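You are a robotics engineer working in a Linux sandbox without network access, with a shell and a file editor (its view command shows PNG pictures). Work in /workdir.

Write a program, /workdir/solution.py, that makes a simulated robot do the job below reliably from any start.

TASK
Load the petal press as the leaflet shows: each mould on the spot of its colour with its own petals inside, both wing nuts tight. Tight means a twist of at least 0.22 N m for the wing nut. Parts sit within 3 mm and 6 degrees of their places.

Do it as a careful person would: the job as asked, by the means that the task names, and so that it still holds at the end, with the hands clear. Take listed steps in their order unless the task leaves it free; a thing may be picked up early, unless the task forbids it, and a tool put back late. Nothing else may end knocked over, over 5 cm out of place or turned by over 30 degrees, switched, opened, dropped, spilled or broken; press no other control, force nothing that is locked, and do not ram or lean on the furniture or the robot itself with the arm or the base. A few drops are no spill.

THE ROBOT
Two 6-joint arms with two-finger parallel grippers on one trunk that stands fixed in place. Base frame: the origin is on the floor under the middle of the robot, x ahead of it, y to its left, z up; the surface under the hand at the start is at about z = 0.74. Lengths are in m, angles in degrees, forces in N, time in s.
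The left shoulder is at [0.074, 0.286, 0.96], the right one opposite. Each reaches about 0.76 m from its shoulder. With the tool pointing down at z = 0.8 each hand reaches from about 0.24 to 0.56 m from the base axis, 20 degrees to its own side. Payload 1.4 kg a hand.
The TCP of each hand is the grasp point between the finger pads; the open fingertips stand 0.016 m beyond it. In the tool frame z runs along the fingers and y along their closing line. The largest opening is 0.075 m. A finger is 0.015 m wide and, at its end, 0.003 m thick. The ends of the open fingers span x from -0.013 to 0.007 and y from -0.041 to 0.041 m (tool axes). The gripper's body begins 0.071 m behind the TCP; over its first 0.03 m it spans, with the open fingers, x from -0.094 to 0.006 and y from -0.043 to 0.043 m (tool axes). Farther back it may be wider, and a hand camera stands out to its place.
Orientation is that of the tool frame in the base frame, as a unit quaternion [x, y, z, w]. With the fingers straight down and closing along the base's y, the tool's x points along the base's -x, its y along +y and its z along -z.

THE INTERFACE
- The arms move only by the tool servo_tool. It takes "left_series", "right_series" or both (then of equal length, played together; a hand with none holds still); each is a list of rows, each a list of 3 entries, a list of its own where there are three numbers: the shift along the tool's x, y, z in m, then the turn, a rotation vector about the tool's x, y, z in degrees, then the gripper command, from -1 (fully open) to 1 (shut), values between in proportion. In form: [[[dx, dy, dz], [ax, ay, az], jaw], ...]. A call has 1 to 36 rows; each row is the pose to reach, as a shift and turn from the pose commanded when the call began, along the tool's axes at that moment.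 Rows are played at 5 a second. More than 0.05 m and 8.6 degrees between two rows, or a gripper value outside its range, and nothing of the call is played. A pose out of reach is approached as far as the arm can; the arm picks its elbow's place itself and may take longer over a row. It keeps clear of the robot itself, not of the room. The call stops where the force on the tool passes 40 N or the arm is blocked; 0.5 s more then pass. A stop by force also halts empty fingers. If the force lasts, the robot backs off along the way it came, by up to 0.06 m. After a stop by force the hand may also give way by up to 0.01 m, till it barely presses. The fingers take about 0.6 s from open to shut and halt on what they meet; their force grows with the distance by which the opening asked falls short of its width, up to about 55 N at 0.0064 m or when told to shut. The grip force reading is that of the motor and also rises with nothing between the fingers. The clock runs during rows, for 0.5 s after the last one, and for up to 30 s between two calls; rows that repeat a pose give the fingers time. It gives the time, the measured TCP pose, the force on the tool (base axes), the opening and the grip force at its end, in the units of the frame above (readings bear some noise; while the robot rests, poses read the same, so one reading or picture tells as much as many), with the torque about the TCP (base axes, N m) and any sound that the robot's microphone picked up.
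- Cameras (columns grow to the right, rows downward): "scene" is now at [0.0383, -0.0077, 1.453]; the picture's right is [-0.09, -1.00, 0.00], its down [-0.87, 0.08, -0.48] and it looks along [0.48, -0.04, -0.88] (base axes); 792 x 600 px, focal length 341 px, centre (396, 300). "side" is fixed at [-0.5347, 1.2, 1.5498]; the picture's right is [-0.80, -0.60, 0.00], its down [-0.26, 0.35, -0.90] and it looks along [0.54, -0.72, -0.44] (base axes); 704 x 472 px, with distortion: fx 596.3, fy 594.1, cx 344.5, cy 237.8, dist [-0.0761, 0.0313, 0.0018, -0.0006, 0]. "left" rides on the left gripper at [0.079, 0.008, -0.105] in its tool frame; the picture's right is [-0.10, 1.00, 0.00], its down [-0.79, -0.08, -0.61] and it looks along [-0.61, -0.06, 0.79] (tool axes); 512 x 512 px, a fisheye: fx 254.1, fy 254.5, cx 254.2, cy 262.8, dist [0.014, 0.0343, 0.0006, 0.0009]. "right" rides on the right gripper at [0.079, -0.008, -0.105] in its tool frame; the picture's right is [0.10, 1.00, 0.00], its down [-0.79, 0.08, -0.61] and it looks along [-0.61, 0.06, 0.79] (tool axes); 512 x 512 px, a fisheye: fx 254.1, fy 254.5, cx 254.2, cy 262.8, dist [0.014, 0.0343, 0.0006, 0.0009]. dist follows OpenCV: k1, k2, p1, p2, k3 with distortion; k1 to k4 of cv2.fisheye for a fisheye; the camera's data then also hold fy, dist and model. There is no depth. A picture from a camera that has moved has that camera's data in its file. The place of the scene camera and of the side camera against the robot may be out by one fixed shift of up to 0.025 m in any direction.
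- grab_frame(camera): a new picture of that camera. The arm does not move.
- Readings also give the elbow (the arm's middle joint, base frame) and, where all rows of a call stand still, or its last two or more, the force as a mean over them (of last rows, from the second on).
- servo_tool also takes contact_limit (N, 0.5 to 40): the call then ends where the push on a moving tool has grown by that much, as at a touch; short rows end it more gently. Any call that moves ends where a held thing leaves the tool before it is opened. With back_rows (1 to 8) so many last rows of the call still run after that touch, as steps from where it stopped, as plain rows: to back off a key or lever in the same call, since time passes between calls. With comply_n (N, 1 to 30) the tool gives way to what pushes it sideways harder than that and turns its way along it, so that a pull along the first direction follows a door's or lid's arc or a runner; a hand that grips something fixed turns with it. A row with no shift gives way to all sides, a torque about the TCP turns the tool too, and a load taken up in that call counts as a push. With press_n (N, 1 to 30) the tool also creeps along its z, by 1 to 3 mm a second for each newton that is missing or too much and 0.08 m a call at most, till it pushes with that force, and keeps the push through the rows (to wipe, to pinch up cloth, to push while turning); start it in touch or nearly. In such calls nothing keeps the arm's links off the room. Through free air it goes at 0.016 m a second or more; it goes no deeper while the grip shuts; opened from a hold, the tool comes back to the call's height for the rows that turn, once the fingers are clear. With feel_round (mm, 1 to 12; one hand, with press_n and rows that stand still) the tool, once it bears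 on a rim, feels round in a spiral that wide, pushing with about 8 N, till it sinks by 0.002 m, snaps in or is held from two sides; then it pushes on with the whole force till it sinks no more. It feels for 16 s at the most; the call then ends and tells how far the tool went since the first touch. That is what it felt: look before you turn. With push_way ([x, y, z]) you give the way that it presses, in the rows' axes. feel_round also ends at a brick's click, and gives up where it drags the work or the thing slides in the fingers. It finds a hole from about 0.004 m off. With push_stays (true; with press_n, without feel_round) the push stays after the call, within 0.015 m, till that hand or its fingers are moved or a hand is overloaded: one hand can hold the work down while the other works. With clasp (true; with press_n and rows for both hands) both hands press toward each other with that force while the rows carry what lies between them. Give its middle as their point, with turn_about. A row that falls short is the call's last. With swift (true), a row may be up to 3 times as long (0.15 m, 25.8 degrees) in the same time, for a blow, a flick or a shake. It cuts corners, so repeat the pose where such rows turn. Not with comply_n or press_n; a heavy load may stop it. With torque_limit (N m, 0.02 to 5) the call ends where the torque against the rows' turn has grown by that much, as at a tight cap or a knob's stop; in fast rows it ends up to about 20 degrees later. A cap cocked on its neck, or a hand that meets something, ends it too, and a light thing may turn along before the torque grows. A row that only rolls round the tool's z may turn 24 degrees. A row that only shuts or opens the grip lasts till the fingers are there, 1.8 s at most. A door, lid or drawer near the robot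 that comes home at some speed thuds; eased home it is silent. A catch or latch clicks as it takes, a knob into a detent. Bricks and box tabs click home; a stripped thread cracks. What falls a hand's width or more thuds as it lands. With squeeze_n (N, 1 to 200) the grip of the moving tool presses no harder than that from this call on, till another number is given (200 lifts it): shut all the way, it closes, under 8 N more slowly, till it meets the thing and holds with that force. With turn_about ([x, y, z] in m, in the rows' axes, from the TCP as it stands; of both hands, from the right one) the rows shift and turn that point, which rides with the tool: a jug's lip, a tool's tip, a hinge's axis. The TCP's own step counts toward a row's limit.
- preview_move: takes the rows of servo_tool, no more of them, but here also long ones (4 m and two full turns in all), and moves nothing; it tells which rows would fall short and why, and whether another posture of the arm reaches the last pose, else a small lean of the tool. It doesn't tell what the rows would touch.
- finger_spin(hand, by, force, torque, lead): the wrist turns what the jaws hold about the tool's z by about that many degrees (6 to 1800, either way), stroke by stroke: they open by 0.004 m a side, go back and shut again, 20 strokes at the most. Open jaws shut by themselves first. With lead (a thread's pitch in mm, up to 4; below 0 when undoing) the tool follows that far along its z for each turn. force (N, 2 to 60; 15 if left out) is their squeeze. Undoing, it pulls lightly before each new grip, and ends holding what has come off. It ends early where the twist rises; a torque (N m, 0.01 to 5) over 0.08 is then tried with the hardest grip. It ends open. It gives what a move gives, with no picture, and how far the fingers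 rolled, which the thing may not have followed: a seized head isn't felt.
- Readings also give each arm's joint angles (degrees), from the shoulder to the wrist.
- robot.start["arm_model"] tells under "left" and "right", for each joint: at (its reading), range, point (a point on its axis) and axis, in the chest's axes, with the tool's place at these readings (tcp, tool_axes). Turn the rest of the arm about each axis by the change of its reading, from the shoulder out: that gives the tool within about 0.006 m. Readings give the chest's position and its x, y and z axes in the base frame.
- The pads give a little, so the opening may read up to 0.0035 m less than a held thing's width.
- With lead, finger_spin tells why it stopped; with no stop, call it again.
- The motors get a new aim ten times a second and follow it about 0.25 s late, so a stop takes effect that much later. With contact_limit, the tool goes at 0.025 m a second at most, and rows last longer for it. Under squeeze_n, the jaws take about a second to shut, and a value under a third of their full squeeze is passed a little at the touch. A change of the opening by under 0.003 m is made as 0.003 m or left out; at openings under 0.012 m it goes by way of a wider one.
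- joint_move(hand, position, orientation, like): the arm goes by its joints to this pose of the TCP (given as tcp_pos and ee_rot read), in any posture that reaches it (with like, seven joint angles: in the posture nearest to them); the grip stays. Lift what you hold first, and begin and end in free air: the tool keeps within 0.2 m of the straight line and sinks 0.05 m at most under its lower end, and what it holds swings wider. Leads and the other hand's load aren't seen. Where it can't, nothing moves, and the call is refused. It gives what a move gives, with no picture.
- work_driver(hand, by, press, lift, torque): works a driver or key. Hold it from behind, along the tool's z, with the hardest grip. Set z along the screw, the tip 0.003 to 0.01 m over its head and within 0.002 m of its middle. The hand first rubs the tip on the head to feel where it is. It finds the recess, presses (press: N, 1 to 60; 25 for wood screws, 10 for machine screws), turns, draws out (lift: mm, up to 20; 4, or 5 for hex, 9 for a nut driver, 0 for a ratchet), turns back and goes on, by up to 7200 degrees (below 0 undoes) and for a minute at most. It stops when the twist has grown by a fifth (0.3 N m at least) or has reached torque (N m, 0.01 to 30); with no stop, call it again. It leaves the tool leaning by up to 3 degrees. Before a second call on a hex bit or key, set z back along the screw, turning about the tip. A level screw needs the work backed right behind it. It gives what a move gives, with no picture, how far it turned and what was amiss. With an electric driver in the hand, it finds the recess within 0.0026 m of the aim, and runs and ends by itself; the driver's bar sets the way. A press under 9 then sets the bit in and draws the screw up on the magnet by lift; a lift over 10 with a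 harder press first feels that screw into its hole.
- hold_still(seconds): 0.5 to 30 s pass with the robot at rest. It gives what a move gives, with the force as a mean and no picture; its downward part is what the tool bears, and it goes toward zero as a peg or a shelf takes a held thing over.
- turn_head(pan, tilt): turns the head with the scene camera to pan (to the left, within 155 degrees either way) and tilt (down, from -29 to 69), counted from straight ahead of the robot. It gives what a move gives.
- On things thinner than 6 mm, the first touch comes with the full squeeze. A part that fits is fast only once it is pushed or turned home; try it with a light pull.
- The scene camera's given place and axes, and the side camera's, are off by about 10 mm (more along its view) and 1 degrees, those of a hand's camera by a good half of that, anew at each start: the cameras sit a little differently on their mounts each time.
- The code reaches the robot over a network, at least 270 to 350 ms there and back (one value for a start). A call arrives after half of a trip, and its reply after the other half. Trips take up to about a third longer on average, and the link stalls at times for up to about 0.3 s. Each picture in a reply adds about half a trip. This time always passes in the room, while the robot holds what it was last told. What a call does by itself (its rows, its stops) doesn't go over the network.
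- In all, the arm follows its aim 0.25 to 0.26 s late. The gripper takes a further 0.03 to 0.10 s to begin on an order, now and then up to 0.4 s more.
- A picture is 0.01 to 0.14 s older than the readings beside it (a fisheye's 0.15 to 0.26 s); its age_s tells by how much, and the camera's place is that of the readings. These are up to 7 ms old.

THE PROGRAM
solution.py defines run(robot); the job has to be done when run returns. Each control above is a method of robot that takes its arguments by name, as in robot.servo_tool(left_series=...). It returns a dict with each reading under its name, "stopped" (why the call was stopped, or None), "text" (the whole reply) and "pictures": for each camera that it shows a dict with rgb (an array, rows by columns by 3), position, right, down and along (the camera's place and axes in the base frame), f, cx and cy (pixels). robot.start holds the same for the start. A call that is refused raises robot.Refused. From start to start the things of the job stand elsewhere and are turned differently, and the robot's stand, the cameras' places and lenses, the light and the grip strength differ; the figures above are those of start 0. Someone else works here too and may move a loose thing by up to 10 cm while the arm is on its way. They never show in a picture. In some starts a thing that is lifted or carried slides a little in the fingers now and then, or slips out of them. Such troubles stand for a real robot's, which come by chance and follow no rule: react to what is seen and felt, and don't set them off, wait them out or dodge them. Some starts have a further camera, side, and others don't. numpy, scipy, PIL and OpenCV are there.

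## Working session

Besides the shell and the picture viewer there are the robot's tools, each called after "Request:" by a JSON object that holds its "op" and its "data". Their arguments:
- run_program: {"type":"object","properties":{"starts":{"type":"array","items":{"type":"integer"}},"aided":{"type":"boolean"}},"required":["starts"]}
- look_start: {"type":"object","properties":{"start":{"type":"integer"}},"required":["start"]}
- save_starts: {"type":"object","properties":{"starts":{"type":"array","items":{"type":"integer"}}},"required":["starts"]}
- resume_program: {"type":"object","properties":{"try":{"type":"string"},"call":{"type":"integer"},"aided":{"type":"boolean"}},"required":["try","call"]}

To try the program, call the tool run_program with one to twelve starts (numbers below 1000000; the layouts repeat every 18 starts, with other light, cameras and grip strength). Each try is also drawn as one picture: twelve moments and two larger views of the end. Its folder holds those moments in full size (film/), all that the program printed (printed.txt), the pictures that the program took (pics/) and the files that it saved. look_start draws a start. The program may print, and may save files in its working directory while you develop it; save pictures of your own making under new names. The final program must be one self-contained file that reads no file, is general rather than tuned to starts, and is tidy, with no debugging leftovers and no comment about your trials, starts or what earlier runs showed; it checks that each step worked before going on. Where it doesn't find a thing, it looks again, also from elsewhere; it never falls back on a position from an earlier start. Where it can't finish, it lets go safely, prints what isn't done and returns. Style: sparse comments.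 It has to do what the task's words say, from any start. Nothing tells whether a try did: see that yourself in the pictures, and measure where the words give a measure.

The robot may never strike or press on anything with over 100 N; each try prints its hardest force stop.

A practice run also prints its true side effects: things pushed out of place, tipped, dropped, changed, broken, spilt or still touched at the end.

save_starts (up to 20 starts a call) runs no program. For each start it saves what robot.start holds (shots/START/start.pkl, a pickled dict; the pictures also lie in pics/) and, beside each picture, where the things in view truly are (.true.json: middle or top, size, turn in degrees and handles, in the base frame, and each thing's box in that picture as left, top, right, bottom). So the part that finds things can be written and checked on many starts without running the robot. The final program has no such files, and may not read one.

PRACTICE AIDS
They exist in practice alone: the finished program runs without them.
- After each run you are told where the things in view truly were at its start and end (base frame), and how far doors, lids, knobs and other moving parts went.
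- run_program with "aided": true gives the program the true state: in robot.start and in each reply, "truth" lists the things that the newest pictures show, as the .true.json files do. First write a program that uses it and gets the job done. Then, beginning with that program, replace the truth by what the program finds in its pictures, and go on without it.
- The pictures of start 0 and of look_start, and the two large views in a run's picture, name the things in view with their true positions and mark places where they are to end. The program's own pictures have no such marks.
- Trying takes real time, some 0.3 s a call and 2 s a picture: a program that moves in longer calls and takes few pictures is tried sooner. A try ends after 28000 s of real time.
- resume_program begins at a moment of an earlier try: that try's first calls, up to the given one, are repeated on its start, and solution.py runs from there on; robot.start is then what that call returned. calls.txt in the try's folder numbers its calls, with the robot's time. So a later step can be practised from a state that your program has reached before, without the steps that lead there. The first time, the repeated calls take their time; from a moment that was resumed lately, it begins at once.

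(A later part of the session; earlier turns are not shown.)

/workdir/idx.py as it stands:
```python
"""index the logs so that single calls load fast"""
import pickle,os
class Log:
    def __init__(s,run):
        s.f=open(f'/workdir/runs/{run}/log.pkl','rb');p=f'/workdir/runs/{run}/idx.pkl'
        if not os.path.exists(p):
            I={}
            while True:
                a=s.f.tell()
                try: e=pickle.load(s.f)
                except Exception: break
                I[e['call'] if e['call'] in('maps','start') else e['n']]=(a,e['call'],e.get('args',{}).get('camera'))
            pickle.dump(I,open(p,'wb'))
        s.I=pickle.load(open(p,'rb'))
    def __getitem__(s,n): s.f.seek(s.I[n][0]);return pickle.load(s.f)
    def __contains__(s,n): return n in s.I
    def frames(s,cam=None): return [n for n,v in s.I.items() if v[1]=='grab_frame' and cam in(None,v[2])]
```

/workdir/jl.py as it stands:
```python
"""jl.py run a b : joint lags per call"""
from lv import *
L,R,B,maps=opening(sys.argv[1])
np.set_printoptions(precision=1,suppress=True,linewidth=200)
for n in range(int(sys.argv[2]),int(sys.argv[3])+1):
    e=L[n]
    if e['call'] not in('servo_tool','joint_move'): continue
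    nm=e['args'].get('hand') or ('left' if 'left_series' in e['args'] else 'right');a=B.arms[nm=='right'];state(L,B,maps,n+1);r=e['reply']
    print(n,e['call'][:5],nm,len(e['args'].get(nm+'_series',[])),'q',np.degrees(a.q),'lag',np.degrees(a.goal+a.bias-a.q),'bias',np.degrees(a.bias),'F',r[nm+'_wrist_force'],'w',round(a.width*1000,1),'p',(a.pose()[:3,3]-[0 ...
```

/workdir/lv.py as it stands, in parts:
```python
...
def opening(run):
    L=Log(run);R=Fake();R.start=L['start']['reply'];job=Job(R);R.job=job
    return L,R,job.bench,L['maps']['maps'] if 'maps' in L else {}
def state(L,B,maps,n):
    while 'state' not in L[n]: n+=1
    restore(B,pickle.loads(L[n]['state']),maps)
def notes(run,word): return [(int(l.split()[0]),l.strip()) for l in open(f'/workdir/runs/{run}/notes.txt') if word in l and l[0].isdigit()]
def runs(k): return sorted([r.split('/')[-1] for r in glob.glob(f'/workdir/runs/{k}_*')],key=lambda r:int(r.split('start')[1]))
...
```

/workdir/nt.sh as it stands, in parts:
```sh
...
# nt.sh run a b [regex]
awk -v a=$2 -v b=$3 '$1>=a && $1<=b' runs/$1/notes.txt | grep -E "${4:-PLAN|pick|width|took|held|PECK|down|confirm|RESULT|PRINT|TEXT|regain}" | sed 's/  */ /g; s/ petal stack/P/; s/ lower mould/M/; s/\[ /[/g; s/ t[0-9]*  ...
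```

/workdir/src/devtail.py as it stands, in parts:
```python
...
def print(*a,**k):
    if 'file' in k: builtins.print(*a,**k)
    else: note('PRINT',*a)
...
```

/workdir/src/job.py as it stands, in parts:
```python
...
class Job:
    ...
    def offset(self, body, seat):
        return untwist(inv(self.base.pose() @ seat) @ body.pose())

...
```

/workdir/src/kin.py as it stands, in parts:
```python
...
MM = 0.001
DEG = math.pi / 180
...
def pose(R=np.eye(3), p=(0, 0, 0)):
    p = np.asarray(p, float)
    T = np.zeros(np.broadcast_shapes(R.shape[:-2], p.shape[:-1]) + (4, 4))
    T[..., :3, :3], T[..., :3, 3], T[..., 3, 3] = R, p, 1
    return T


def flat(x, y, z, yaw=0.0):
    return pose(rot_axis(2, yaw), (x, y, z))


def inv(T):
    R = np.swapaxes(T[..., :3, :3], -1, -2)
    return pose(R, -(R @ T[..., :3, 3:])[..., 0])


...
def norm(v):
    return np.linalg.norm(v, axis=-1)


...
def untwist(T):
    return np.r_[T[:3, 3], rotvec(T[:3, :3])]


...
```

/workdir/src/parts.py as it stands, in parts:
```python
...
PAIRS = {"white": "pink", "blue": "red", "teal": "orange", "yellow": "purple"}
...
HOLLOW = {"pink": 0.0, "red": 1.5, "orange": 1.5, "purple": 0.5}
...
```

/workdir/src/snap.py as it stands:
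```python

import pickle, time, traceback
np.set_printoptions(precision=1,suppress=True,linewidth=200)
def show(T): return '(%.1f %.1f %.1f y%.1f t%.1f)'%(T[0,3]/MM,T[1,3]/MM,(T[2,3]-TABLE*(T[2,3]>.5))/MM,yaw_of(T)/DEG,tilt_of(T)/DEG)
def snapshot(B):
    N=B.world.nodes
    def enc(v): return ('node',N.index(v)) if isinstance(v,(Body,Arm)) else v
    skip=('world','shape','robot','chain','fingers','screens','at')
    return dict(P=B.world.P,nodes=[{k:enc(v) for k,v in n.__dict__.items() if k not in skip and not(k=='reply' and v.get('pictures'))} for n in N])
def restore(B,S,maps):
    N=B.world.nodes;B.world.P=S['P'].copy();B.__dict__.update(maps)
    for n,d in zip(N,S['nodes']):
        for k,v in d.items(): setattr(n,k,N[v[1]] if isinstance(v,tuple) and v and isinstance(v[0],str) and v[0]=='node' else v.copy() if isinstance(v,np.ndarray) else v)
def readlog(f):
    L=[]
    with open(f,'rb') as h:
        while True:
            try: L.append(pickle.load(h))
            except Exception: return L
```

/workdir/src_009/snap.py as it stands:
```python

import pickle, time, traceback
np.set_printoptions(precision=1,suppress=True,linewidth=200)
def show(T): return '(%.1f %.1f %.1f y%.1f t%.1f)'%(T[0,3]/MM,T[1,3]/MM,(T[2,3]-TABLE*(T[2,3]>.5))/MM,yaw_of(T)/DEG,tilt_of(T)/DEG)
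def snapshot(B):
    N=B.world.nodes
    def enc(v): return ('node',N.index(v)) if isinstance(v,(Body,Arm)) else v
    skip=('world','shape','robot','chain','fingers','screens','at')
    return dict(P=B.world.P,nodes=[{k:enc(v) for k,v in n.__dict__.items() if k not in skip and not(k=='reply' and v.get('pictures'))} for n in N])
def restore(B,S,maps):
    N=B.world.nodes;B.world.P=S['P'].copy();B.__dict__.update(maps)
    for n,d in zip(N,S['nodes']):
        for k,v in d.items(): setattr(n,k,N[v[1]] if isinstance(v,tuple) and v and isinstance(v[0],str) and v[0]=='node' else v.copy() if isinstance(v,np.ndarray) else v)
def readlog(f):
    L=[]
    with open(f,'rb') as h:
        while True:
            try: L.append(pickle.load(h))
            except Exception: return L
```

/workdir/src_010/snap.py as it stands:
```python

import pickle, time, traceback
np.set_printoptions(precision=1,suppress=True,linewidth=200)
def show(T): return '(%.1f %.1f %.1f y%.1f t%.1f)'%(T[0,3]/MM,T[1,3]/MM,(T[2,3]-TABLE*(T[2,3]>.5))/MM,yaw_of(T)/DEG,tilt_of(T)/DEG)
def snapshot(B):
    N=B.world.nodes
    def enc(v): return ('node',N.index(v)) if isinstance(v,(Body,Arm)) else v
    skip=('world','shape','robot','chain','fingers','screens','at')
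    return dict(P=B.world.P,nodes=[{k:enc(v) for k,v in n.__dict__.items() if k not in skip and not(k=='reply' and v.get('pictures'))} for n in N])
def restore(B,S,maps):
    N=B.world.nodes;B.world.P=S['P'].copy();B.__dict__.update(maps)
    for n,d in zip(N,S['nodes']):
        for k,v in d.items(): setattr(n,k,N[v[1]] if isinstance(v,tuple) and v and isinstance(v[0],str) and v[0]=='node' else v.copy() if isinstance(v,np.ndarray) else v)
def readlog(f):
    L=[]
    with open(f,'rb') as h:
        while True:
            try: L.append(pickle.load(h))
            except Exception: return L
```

View /workdir/a.png

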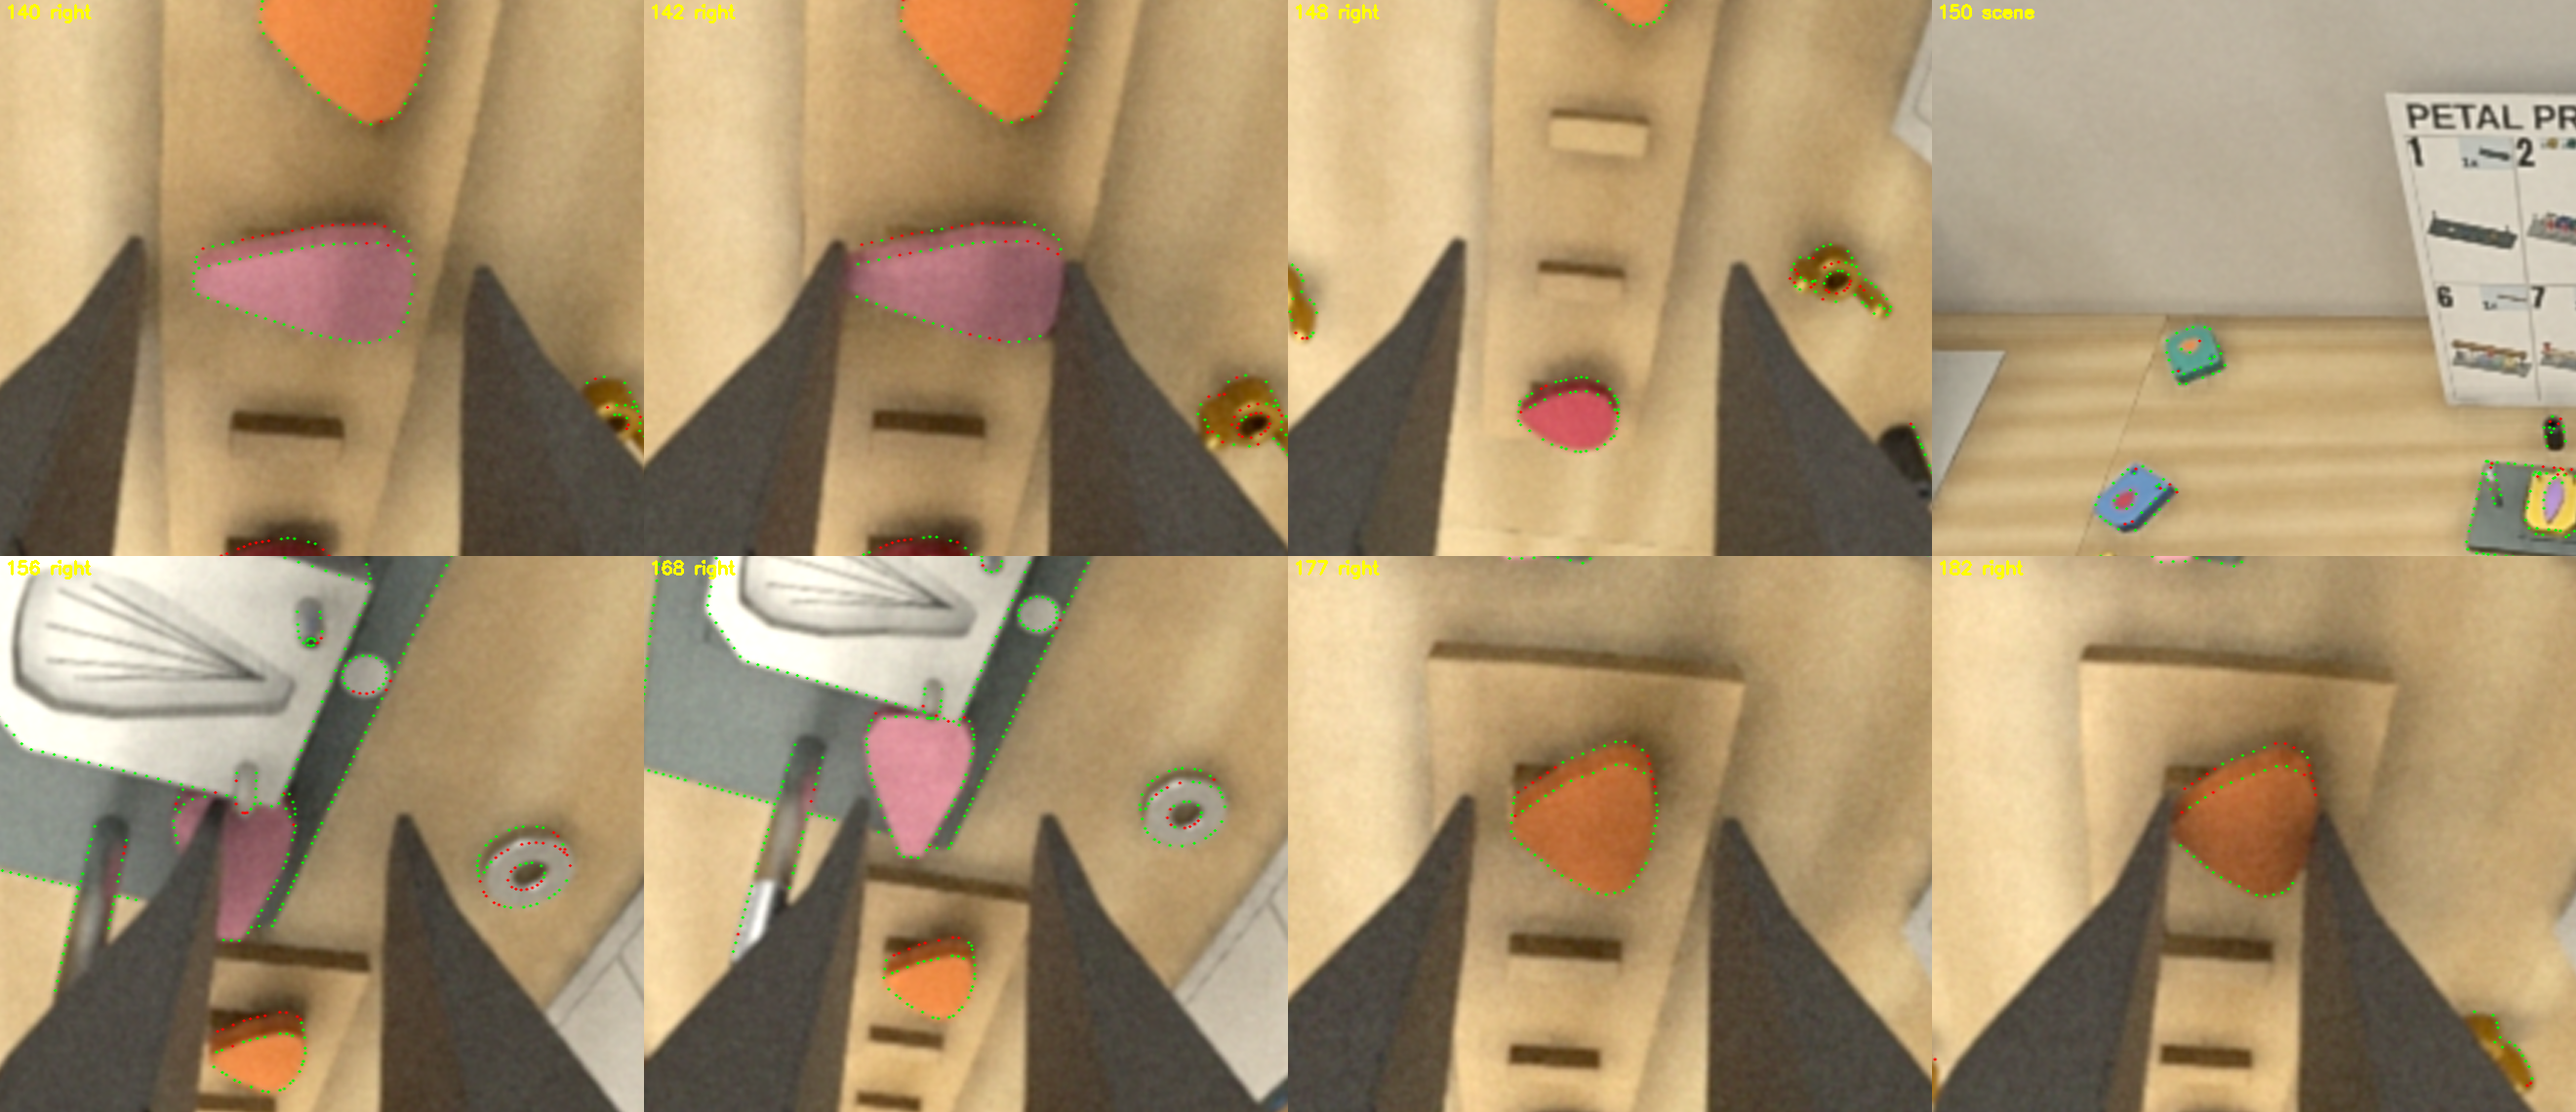

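```bash
cd /workdir && cat > an40.py <<'E'
import re,sys,glob,numpy as np
np.set_printoptions(precision=1,suppress=True)
vec=lambda l:[np.array(x.split(),float) for x in re.findall(r'\[([-\d. ]+)\]',l)]
for k in sys.argv[1:]:
  for r in sorted(glob.glob(f'runs/{k}_start*')):
    o=[];t=None
    for l in open(r+'/notes.txt'):
        w=l.split()
        if len(w)<4: continue
        if w[2]=='took': t=vec(l)[0];nm=w[3][:2]+('P' if 'petal' in l else w[4][:2] if w[4][0].isalpha() else '');n=w[0]
        if w[2]=='held':
            d=vec(l)[1]-t
            if 'P' in nm: o.append('%s@%.1f'%(nm,t[2]))
            if np.linalg.norm(d)>1.2: o.append('%s:%s%s'%(n,nm,d))
        if w[2]=='TEXT' and 'left the tool' in l: o.append('%s:%s@%.1f LEFT(+%d,%s)'%(n,nm,t[2],int(w[0])-int(n),w[7]))
    print(r[5:],*o)
E
python an40.py 009 011 012; python jl.py 012_start1 151 160 | sed 's/  */ /g; s/bias \[[^]]*\]//'
```

```text
009_start0 puP@17.1 reP@17.7 310:teli@20.0 LEFT(+1,7)
009_start10 237:telo[0. 0. 2.] orP@18.6 piP@17.7 reP@17.6 puP@17.6 731:sl[1.3 0.1 1.7] 902:sl[1.8 0.1 1.8] 1012:clba[ 1.5 -0.1  3.2] 1036:clba[ 1.7 -0.1  2.1] 1060:clba[ 1.9 -0.2  3.9] 1084:clba[ 2.  -0.2  3.2] 1108:clba[ 1.8 -0.2  3.2] 1136:clba[ 1.7 -0.1  2.7] 1163:clba[ 1.6 -0.1  2.8]
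009_start12 reP@19.0 591:sl[-1.2  0.   0.3]
009_start14 27:telo[ 1.1 -0.   2.2] 111:yelo[-0.1  0.   2.1] reP@17.5 piP@12.1 puP@18.8 215:puP[0.4 0.1 1.7] 357:teli[0.7 0.1 1.5] 425:teli[-0.1  0.1  1.2] 728:wa[ 0.6 -0.2 -1.4]
009_start15 piP@16.9 141:piP[ 2.5 -1.4  3.7] puP@20.0 orP@17.7
009_start16 47:whlo@23.7 LEFT(+1,5) 73:whlo[0.5 0.  1.2] 132:yelo[-3. -1. -4.] 292:blli[0.7 0.  1.6]
009_start17 reP@18.2 orP@19.3 puP@17.9 piP@15.2 256:piP[ 1.4 -0.2  1.5] reP@16.7 piP@14.9 748:sl[4. 1. 4.] 833:clba@18.9 LEFT(+1,base,)
009_start3 84:telo[0.1 0.  4. ] piP@17.0 puP@18.4 215:puP[ 0.4 -0.2  2.7] reP@18.6 316:whli[0.1 0.  2.8] 356:whli[0.9 0.  5.2]
009_start5 160:bllo[0.  0.  1.5] reP@16.5 195:reP[-2.7  0.2 -2.9] piP@18.4 748:sl[-0.8  0.   1.4] 872:nu[4.2 1.1 2.6]
009_start6 73:bllo[0.2 0.  1.9] 129:yelo[-0.2  0.1  1.7] piP@16.5 puP@17.4 piP@15.6 piP@13.5 308:piP[3.8 0.  1.5]
009_start8 orP@17.0 reP@18.9 puP@18.2 piP@18.8
009_start9 reP@18.8 piP@15.4 piP@16.4 209:piP[ 2.1 -0.1 -1.3]
011_start0
011_start10
011_start3 165:nu@18.2 LEFT(+242,7) 165:nu@18.2 LEFT(+244,6)
011_start5 178:nu[2.1 0.5 1.1]
011_start8
011_start9
012_start1 puP@19.6 142:piP@19.2 LEFT(+2,19) 182:orP@19.6 LEFT(+2,21)
012_start12 reP@18.1 puP@18.2 piP@18.1 piP@15.9 piP@17.5 294:piP[2.7 1.5 2.8] piP@19.2 orP@17.0
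012_start13 reP@15.9 puP@19.0 orP@18.7
012_start2 orP@17.1 233:orP@17.1 LEFT(+12,2) reP@16.8 reP@16.4 puP@19.5 piP@20.3
012_start4 puP@19.8 reP@17.8 orP@17.7 piP@17.6 piP@14.4 241:piP[ 1.5 -1.1  0.9] piP@18.5 piP@17.7 piP@16.8
012_start7 orP@18.2 puP@20.8 reP@17.5 piP@17.8
151 joint right 0 q [-74.9 -4.9 109.5 74.9 0.1 -0. ] lag [-0. -0.1 0.7 0. -0. -0. ]  F [1.9, -1.1, 1.1] w 50.2 p [ 112.9 -497.1 239.1] 
152 servo right 35 q [ 22.5 32.1 95.1 51.6 6.2 100.1] lag [ 0.3 3.1 1.4 -2.5 0.4 0.6]  F [-0.7, -1.6, 13.0] w 54.2 p [ 428.2 -127. 98. ] 
154 servo right 12 q [ 22.9 38.2 98.3 42.6 6.9 102.5] lag [-0. 0.1 0.1 1.6 -0.2 -0.3]  F [-3.2, -1.7, 0.2] w 31.9 p [ 432.1 -125.8 47.7] 
155 servo right 8 q [ 22.6 39.1 98.4 41. 6.7 102.4] lag [ 0.2 1.3 1.1 0.9 -0.1 -0.4]  F [1.1, 1.0, 4.8] w 31.9 p [ 435.6 -125.6 41.7] 
157 servo right 5 q [ 22.7 38.9 98. 41.7 6.8 102.5] lag [-0.1 -1.3 -0.5 1. -0.1 -0.1]  F [0.2, 1.1, -2.7] w 32.2 p [ 436. -124.4 42.6] 
158 servo right 7 q [ 22.5 39.9 97.1 42.8 6.4 101.8] lag [-0.1 1.4 1. 1.6 -0.1 -0.3]  F [1.4, 1.6, 4.2] w 31.9 p [ 434.6 -125.2 39.7] 
160 servo right 5 q [ 22.6 39.7 96.6 43.6 6.4 101.8] lag [-0.1 -1.2 -0.4 0.9 -0. -0. ]  F [-1.1, -1.0, -2.8] w 32.2 p [ 434.8 -124. 42.8] 
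```

```bash
cd /workdir && cat > an41.py <<'E'
from lv import *
import dev
dev.note=lambda *a:None
np.set_printoptions(precision=1,suppress=True,linewidth=200)
ims=[]
for run in runs(sys.argv[1]):
    L,R,B,maps=opening(run)
    for n,l in notes(run,'petal stack'):
        w=l.split()
        if w[2] not in('PECK','RESULT'): continue
        state(L,B,maps,n+1);k=list(PAIRS.values()).index(w[3]);m,p=B.lowers[k],B.petals[k]
        x=untwist(inv(m.pose()@flat(0,HOLLOW[p.paint]*MM,.012))@p.pose())
        if w[2]=='PECK': print('%s(%.1f %.1f %.0f z%.1f)'%('\n%s %d %s '%(run[9:],n,w[3][:3]) if w[6]=='0' else '',x[0]/MM,x[1]/MM,x[5]/DEG,x[2]/MM),end='')
        else: print(' =>',w[7],x[:3]/MM,'mould',R.job.offset(m,m.seat)[:3]/MM,end='')
E
python an41.py 012; python lv.py 012_start13 226 239 243 274 278 287 s=4 c=190,130,330,310 k=6 f=a.png;python lv.py 012_start12 188 212 214 264 267 313 s=4 c=190,130,330,310 k=6 f=b.png; python -c "
import cv2,numpy as np
cv2.imwrite('a.png',cv2.resize(np.vstack([cv2.imread('a.png'),cv2.imread('b.png')]),None,fx=.6,fy=.6,interpolation=cv2.INTER_AREA))"
```

```text
1 123 pur (1.2 -2.6 -0 z4.2)(1.6 1.5 0 z4.0)(0.5 -1.4 0 z4.5) => True [ 0.5 -0.7 -0.5] mould [-0.3  0.5  0.5]
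2 240 ora (-1.1 2.1 -0 z5.0)(-0.4 0.1 -0 z4.6)
2 290 red (0.4 1.7 -0 z4.7)(-0.5 0.1 -0 z4.2)(-0.3 0.0 -0 z3.4) => False [-0.8  0.7  4.5] mould [-0.2  0.3  0.5]
2 341 red (-0.2 -0.1 -0 z1.8) => True [ 0.1  0.1 -0.1] mould [-0.2  0.3  0.5]
2 452 pur (0.9 -0.0 -0 z2.3)(-0.9 -0.3 0 z3.8)(0.6 0.2 0 z3.4) => True [ 0.3 -0.6 -0.8] mould [-0.4  0.7  0.8]
2 504 pin (-0.7 3.3 -1 z3.5)(-1.7 -0.8 -0 z1.5)(1.1 1.9 -0 z5.0)(-0.8 -0.6 -0 z1.9) => True [ 0.1  0.2 -0.7] mould [-0.2 -0.3  0.7]
4 138 pur (0.7 -0.4 -0 z2.0)(-1.9 1.3 0 z2.5)(-0.0 -0.2 -0 z1.4) => True [ 0.1  0.1 -0.8] mould [-0.1 -0.5  0.5]
4 164 red (-0.5 0.3 0 z3.2)(-0.1 -0.3 0 z2.0) => True [-0.1 -0.2 -0.7] mould [-0.1  0.   0.6]
4 189 ora (0.8 -0.3 0 z1.3) => True [ 0.6  0.4 -0.3] mould [-0.  -0.2  0.5]
4 210 pin (-0.3 -0.2 0 z2.4)(2.1 -0.8 0 z3.3)(-0.3 1.7 0 z3.4)(-0.4 1.0 0 z3.4) => False [-0.2  1.8  3.7] mould [-0.4 -0.4  0.7]
4 248 pin (-0.1 1.8 0 z3.7)(-0.8 0.2 0 z3.0)(-0.7 0.5 0 z2.8) => False [-1.   0.5  3.3] mould [-0.5 -0.4  0.7]
4 302 pin (2.3 0.5 0 z5.3)(0.1 1.3 0 z5.3)(1.0 0.7 0 z5.0) => False [0.2 0.5 3.4] mould [-0.4 -0.5  0.7]
4 340 pin (1.0 -1.6 0 z4.0)(-0.7 0.0 -2 z4.9)(1.2 2.1 1 z5.4)(-1.2 0.9 1 z5.7)(0.1 1.8 -0 z5.3) => False [0.3 1.6 5.9] mould [-0.4 -0.5  0.8]
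4 380 pin (2.0 2.4 0 z5.8)(0.2 -0.1 -0 z5.1)(2.2 1.3 0 z5.1)(-2.0 -2.4 1 z6.4)(0.2 0.8 0 z5.7) => False [0.2 0.8 6.3] mould [-0.3 -0.5  0.8]
7 217 ora (-0.1 0.7 0 z2.9)(2.4 -0.3 -0 z3.1)(0.3 -0.2 0 z1.6) => True [ 0.2 -0.2 -0.7] mould [-0.3  0.   0.7]
7 249 pur (0.3 -0.2 0 z0.2) => True [ 0.3  0.3 -0.6] mould [-0.5 -0.1  0.7]
7 273 red (-1.3 2.9 0 z4.7)(0.7 1.4 -0 z3.4)(-0.8 0.1 0 z4.1)(0.6 1.3 -0 z3.6) => True [ 0.4  0.7 -0.8] mould [-0.4 -0.8  0.8]
7 306 pin (-0.4 1.7 0 z3.7)(0.5 0.7 0 z1.7) => True [ 0.4  0.6 -0.7] mould [-0.2  0.1  0.8]
12 138 red (-0.7 0.9 0 z3.2)(1.5 1.6 -0 z2.9)(-1.7 0.9 0 z3.2)(1.2 0.2 -0 z2.3) => True [ 0.8  0.1 -0.5] mould [-0.2 -0.5  0.2]
12 171 pur (-0.0 -0.3 -0 z1.3) => True [-0.3 -0.2 -0.6] mould [0.4 0.1 0.6]
12 192 pin (1.4 1.2 -0 z4.0)(-1.5 -0.7 0 z4.4)(0.6 2.2 -0 z4.3)(-1.5 0.1 0 z3.8)(-0.9 1.8 0 z3.9)(-0.2 0.4 0 z4.1) => False [-0.1  0.   4.6] mould [-0.1 -0.5  0.8]
12 236 pin (1.9 2.6 -0 z6.1)(2.2 0.5 0 z5.7)(-1.6 -0.2 0 z6.4)(-0.1 2.3 0 z6.4)(2.3 0.3 -1 z6.3)(-2.6 1.1 1 z6.0)(-0.5 -1.4 -0 z6.0)(-0.4 0.4 -0 z5.5) => False [-0.5  0.5  5.1] mould [ 0.1 -0.6  1. ]
12 301 pin (0.5 2.0 -0 z3.5)(-1.3 -1.6 -0 z4.1)(-0.5 3.0 -0 z4.5)(-0.4 -0.7 1 z4.3) => False [ 0.3 -1.4  5. ] mould [ 0.1 -0.5  1. ]
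12 333 pin (0.0 1.2 -0 z0.9) => True [ 0.2  0.8 -0.9] mould [ 0.1 -0.4  0.8]
12 351 ora (-0.0 2.7 0 z4.2)(-1.6 0.3 0 z4.1)(-0.7 -0.5 -0 z2.1) => True [ 0.3  0.9 -0.3] mould [ 0.5 -0.7  0.5]
13 195 red (0.2 0.4 -0 z2.0)(-1.0 -2.4 -0 z3.4)(0.9 1.3 -0 z3.3)(-0.8 0.1 -0 z4.0) => True [ 0.2 -0.6 -0.4] mould [-0.4  0.5  0.3]
13 230 pur (0.4 2.1 -0 z4.9)(-1.6 0.2 -0 z4.3)(-1.6 -2.8 -0 z4.2)(-0.9 -1.4 0 z4.1) => True [-0.8 -0.4 -0.3] mould [0.5 0.5 0.6]
13 260 ora (-1.3 3.4 0 z4.2)(-2.9 -2.7 1 z4.4)(0.1 1.1 0 z3.2)(1.0 -0.6 0 z0.6)(-1.8 -0.7 0 z4.0) => False [-1.8 -0.7  3.9] mould [0.5 0.3 0.6]
```

View /workdir/a.png

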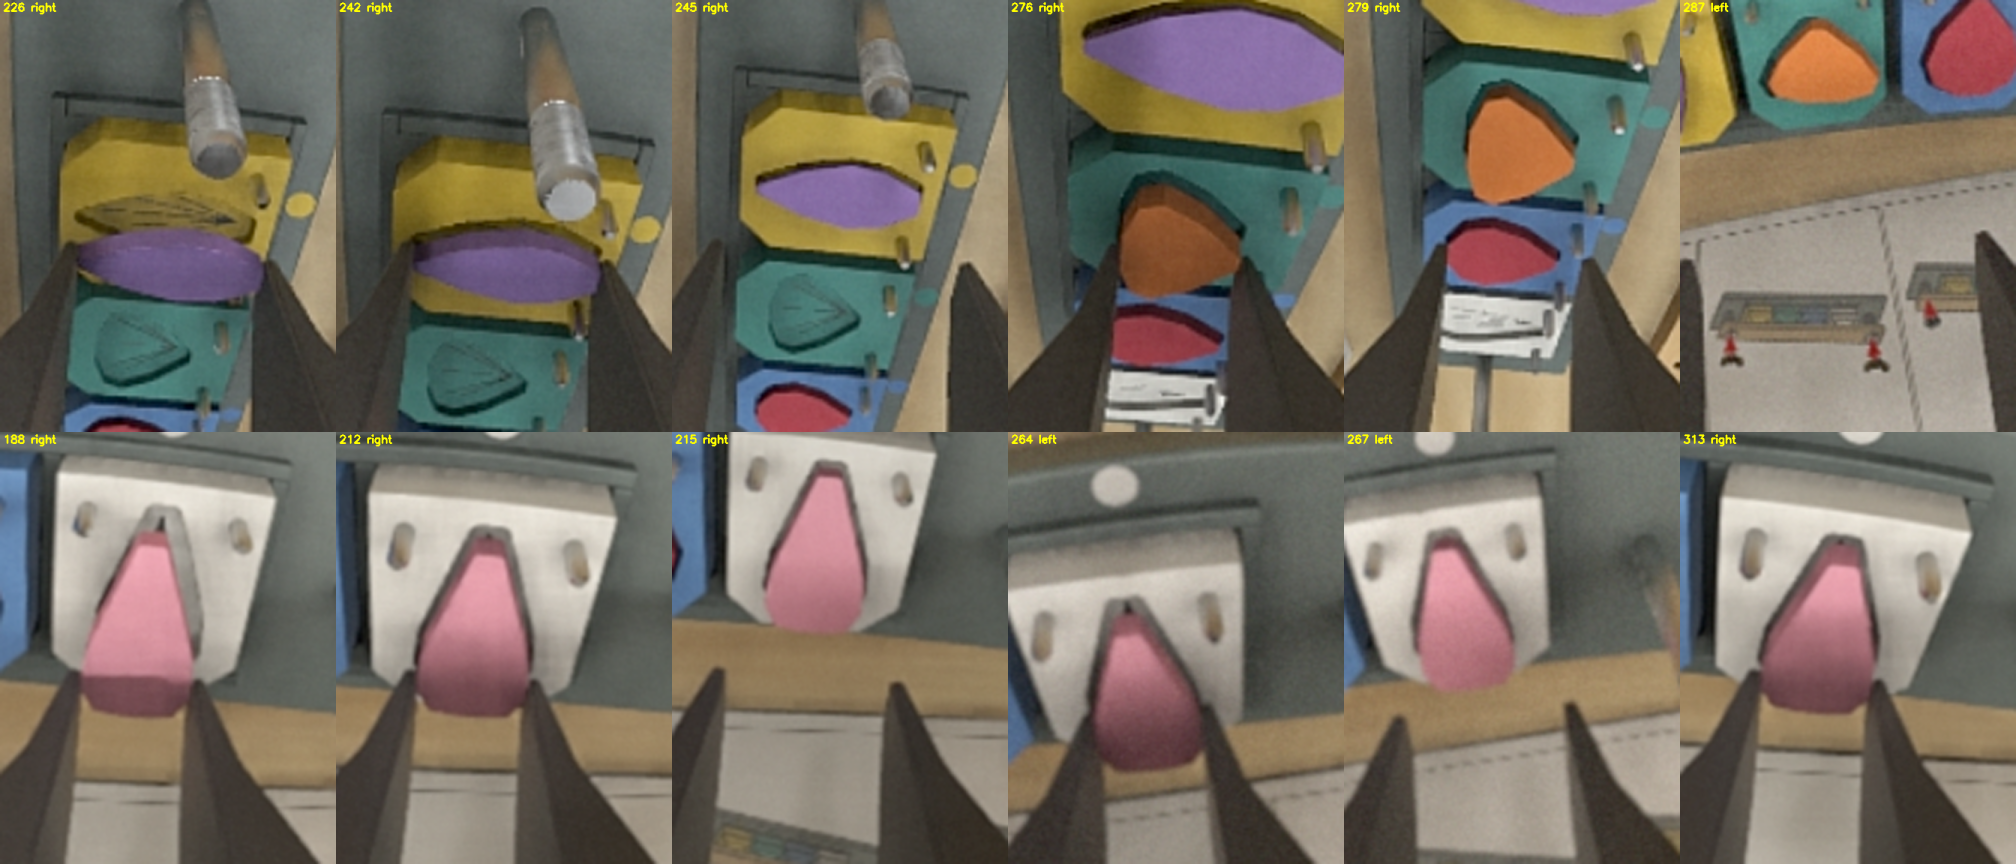

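```bash
cd /workdir && cat > an42.py <<'E'
from lv import *
N=dict(pink='cosmos',red='rose',orange='poppy',purple='lily')
def truth(L,n):
    t=L[n]['reply'].get('truth') or [];t=t['things'] if isinstance(t,dict) else t
    return {x['name']:x for x in t}
if __name__=='__main__':
  L=opening('012_start13')[0]
  for k,v in truth(L,5).items(): print(k,v.get('size'),v.get('foot_top_z'),end='; ')
  print()
  for run,c,ns in(('012_start13','purple',range(228,352)),('012_start12','pink',range(186,336)),('012_start2','orange',range(230,270))):
    L=opening(run)[0];last=None
    for n in ns:
        if L[n]['call']!='grab_frame': continue
        t=truth(L,n).get(N[c]+' petal stack')
        if t:
            s=(t['centre'],t.get('yaw'),t.get('tilt'),t.get('foot_top_z'))
            if s!=last and t['centre'][2]<.779: print(run[9:],n,*s)
            last=s
E
python an42.py | sed 's/0\.//g; s/, / /g'
```

```text
petal press base [29 085 084] [74 824]; white lower mould [044 054 027] [74 767]; cosmos petal stack [024 042 007] [756 763]; white mould lid [044 054 014] [74 754]; blue lower mould [044 054 027] [74 767]; rose petal stack [031 035 007] [756 763]; blue mould lid [044 054 014] [74 754]; teal lower mould [044 054 027] [74 767]; poppy petal stack [034 027 007] [756 763]; teal mould lid [044 054 014] [74 754]; yellow lower mould [044 054 027] [74 767]; lily petal stack [017 043 007] [756 763]; yellow mould lid [044 054 014] [74 754]; clamp bar [284 032 014] [74 754]; stop sleeve [018 018 034] [74 774]; thick washer [024 024 006] [74 746]; 
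13 230 [494 -032 776] -94.0 1 [773 78]
13 234 [493 -03 776] -94.0 1 [772 779]
13 238 [489 -03 775] -94.0 1 [772 779]
13 242 [491 -031 775] -94.0 1 [772 779]
13 245 [491 -032 775] -94.0 23 [768 781]
12 192 [388 -036 775] -95.0 0 [772 779]
12 196 [386 -033 775] -95.0 0 [772 779]
12 200 [389 -036 775] -95.0 1 [771 779]
12 204 [387 -033 775] -95.0 2 [77 779]
12 208 [389 -034 775] -95.0 3 [77 779]
12 212 [388 -035 775] -95.0 3 [77 779]
12 215 [388 -035 774] -95.0 6 [768 779]
12 229 [387 -033 775] -94.0 9 [768 782]
12 236 [392 -037 775] -94.0 4 [77 78]
12 240 [389 -037 775] -94.0 1 [772 779]
12 244 [389 -034 775] -93.0 0 [772 779]
12 248 [391 -035 775] -93.0 2 [771 78]
12 252 [389 -038 776] -93.0 1 [772 78]
12 256 [39 -032 775] -92.0 0 [772 779]
12 260 [387 -035 776] -93.0 1 [772 78]
12 264 [389 -035 776] -93.0 3 [771 78]
12 267 [389 -035 774] -93.0 6 [768 78]
12 282 [388 -035 771] -94.0 0 [768 775]
12 294 [386 -033 772] -94.0 1 [768 776]
12 301 [389 -035 775] -97.0 0 [772 779]
12 305 [386 -033 775] -96.0 2 [771 779]
12 309 [391 -035 775] -96.0 2 [771 779]
12 313 [388 -035 775] -95.0 2 [77 779]
12 316 [387 -035 774] -95.0 6 [768 779]
12 326 [388 -035 774] -94.0 6 [769 78]
12 333 [387 -035 773] -96.0 3 [768 778]
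2 231 [513 -301 759] -75.0 0 [756 763]
2 233 [513 -301 76] -75.0 0 [756 763]
2 240 [566 -098 775] -91.0 1 [771 779]
2 244 [564 -099 775] -91.0 3 [771 779]
2 249 [565 -099 774] -70 11 [767 781]
```

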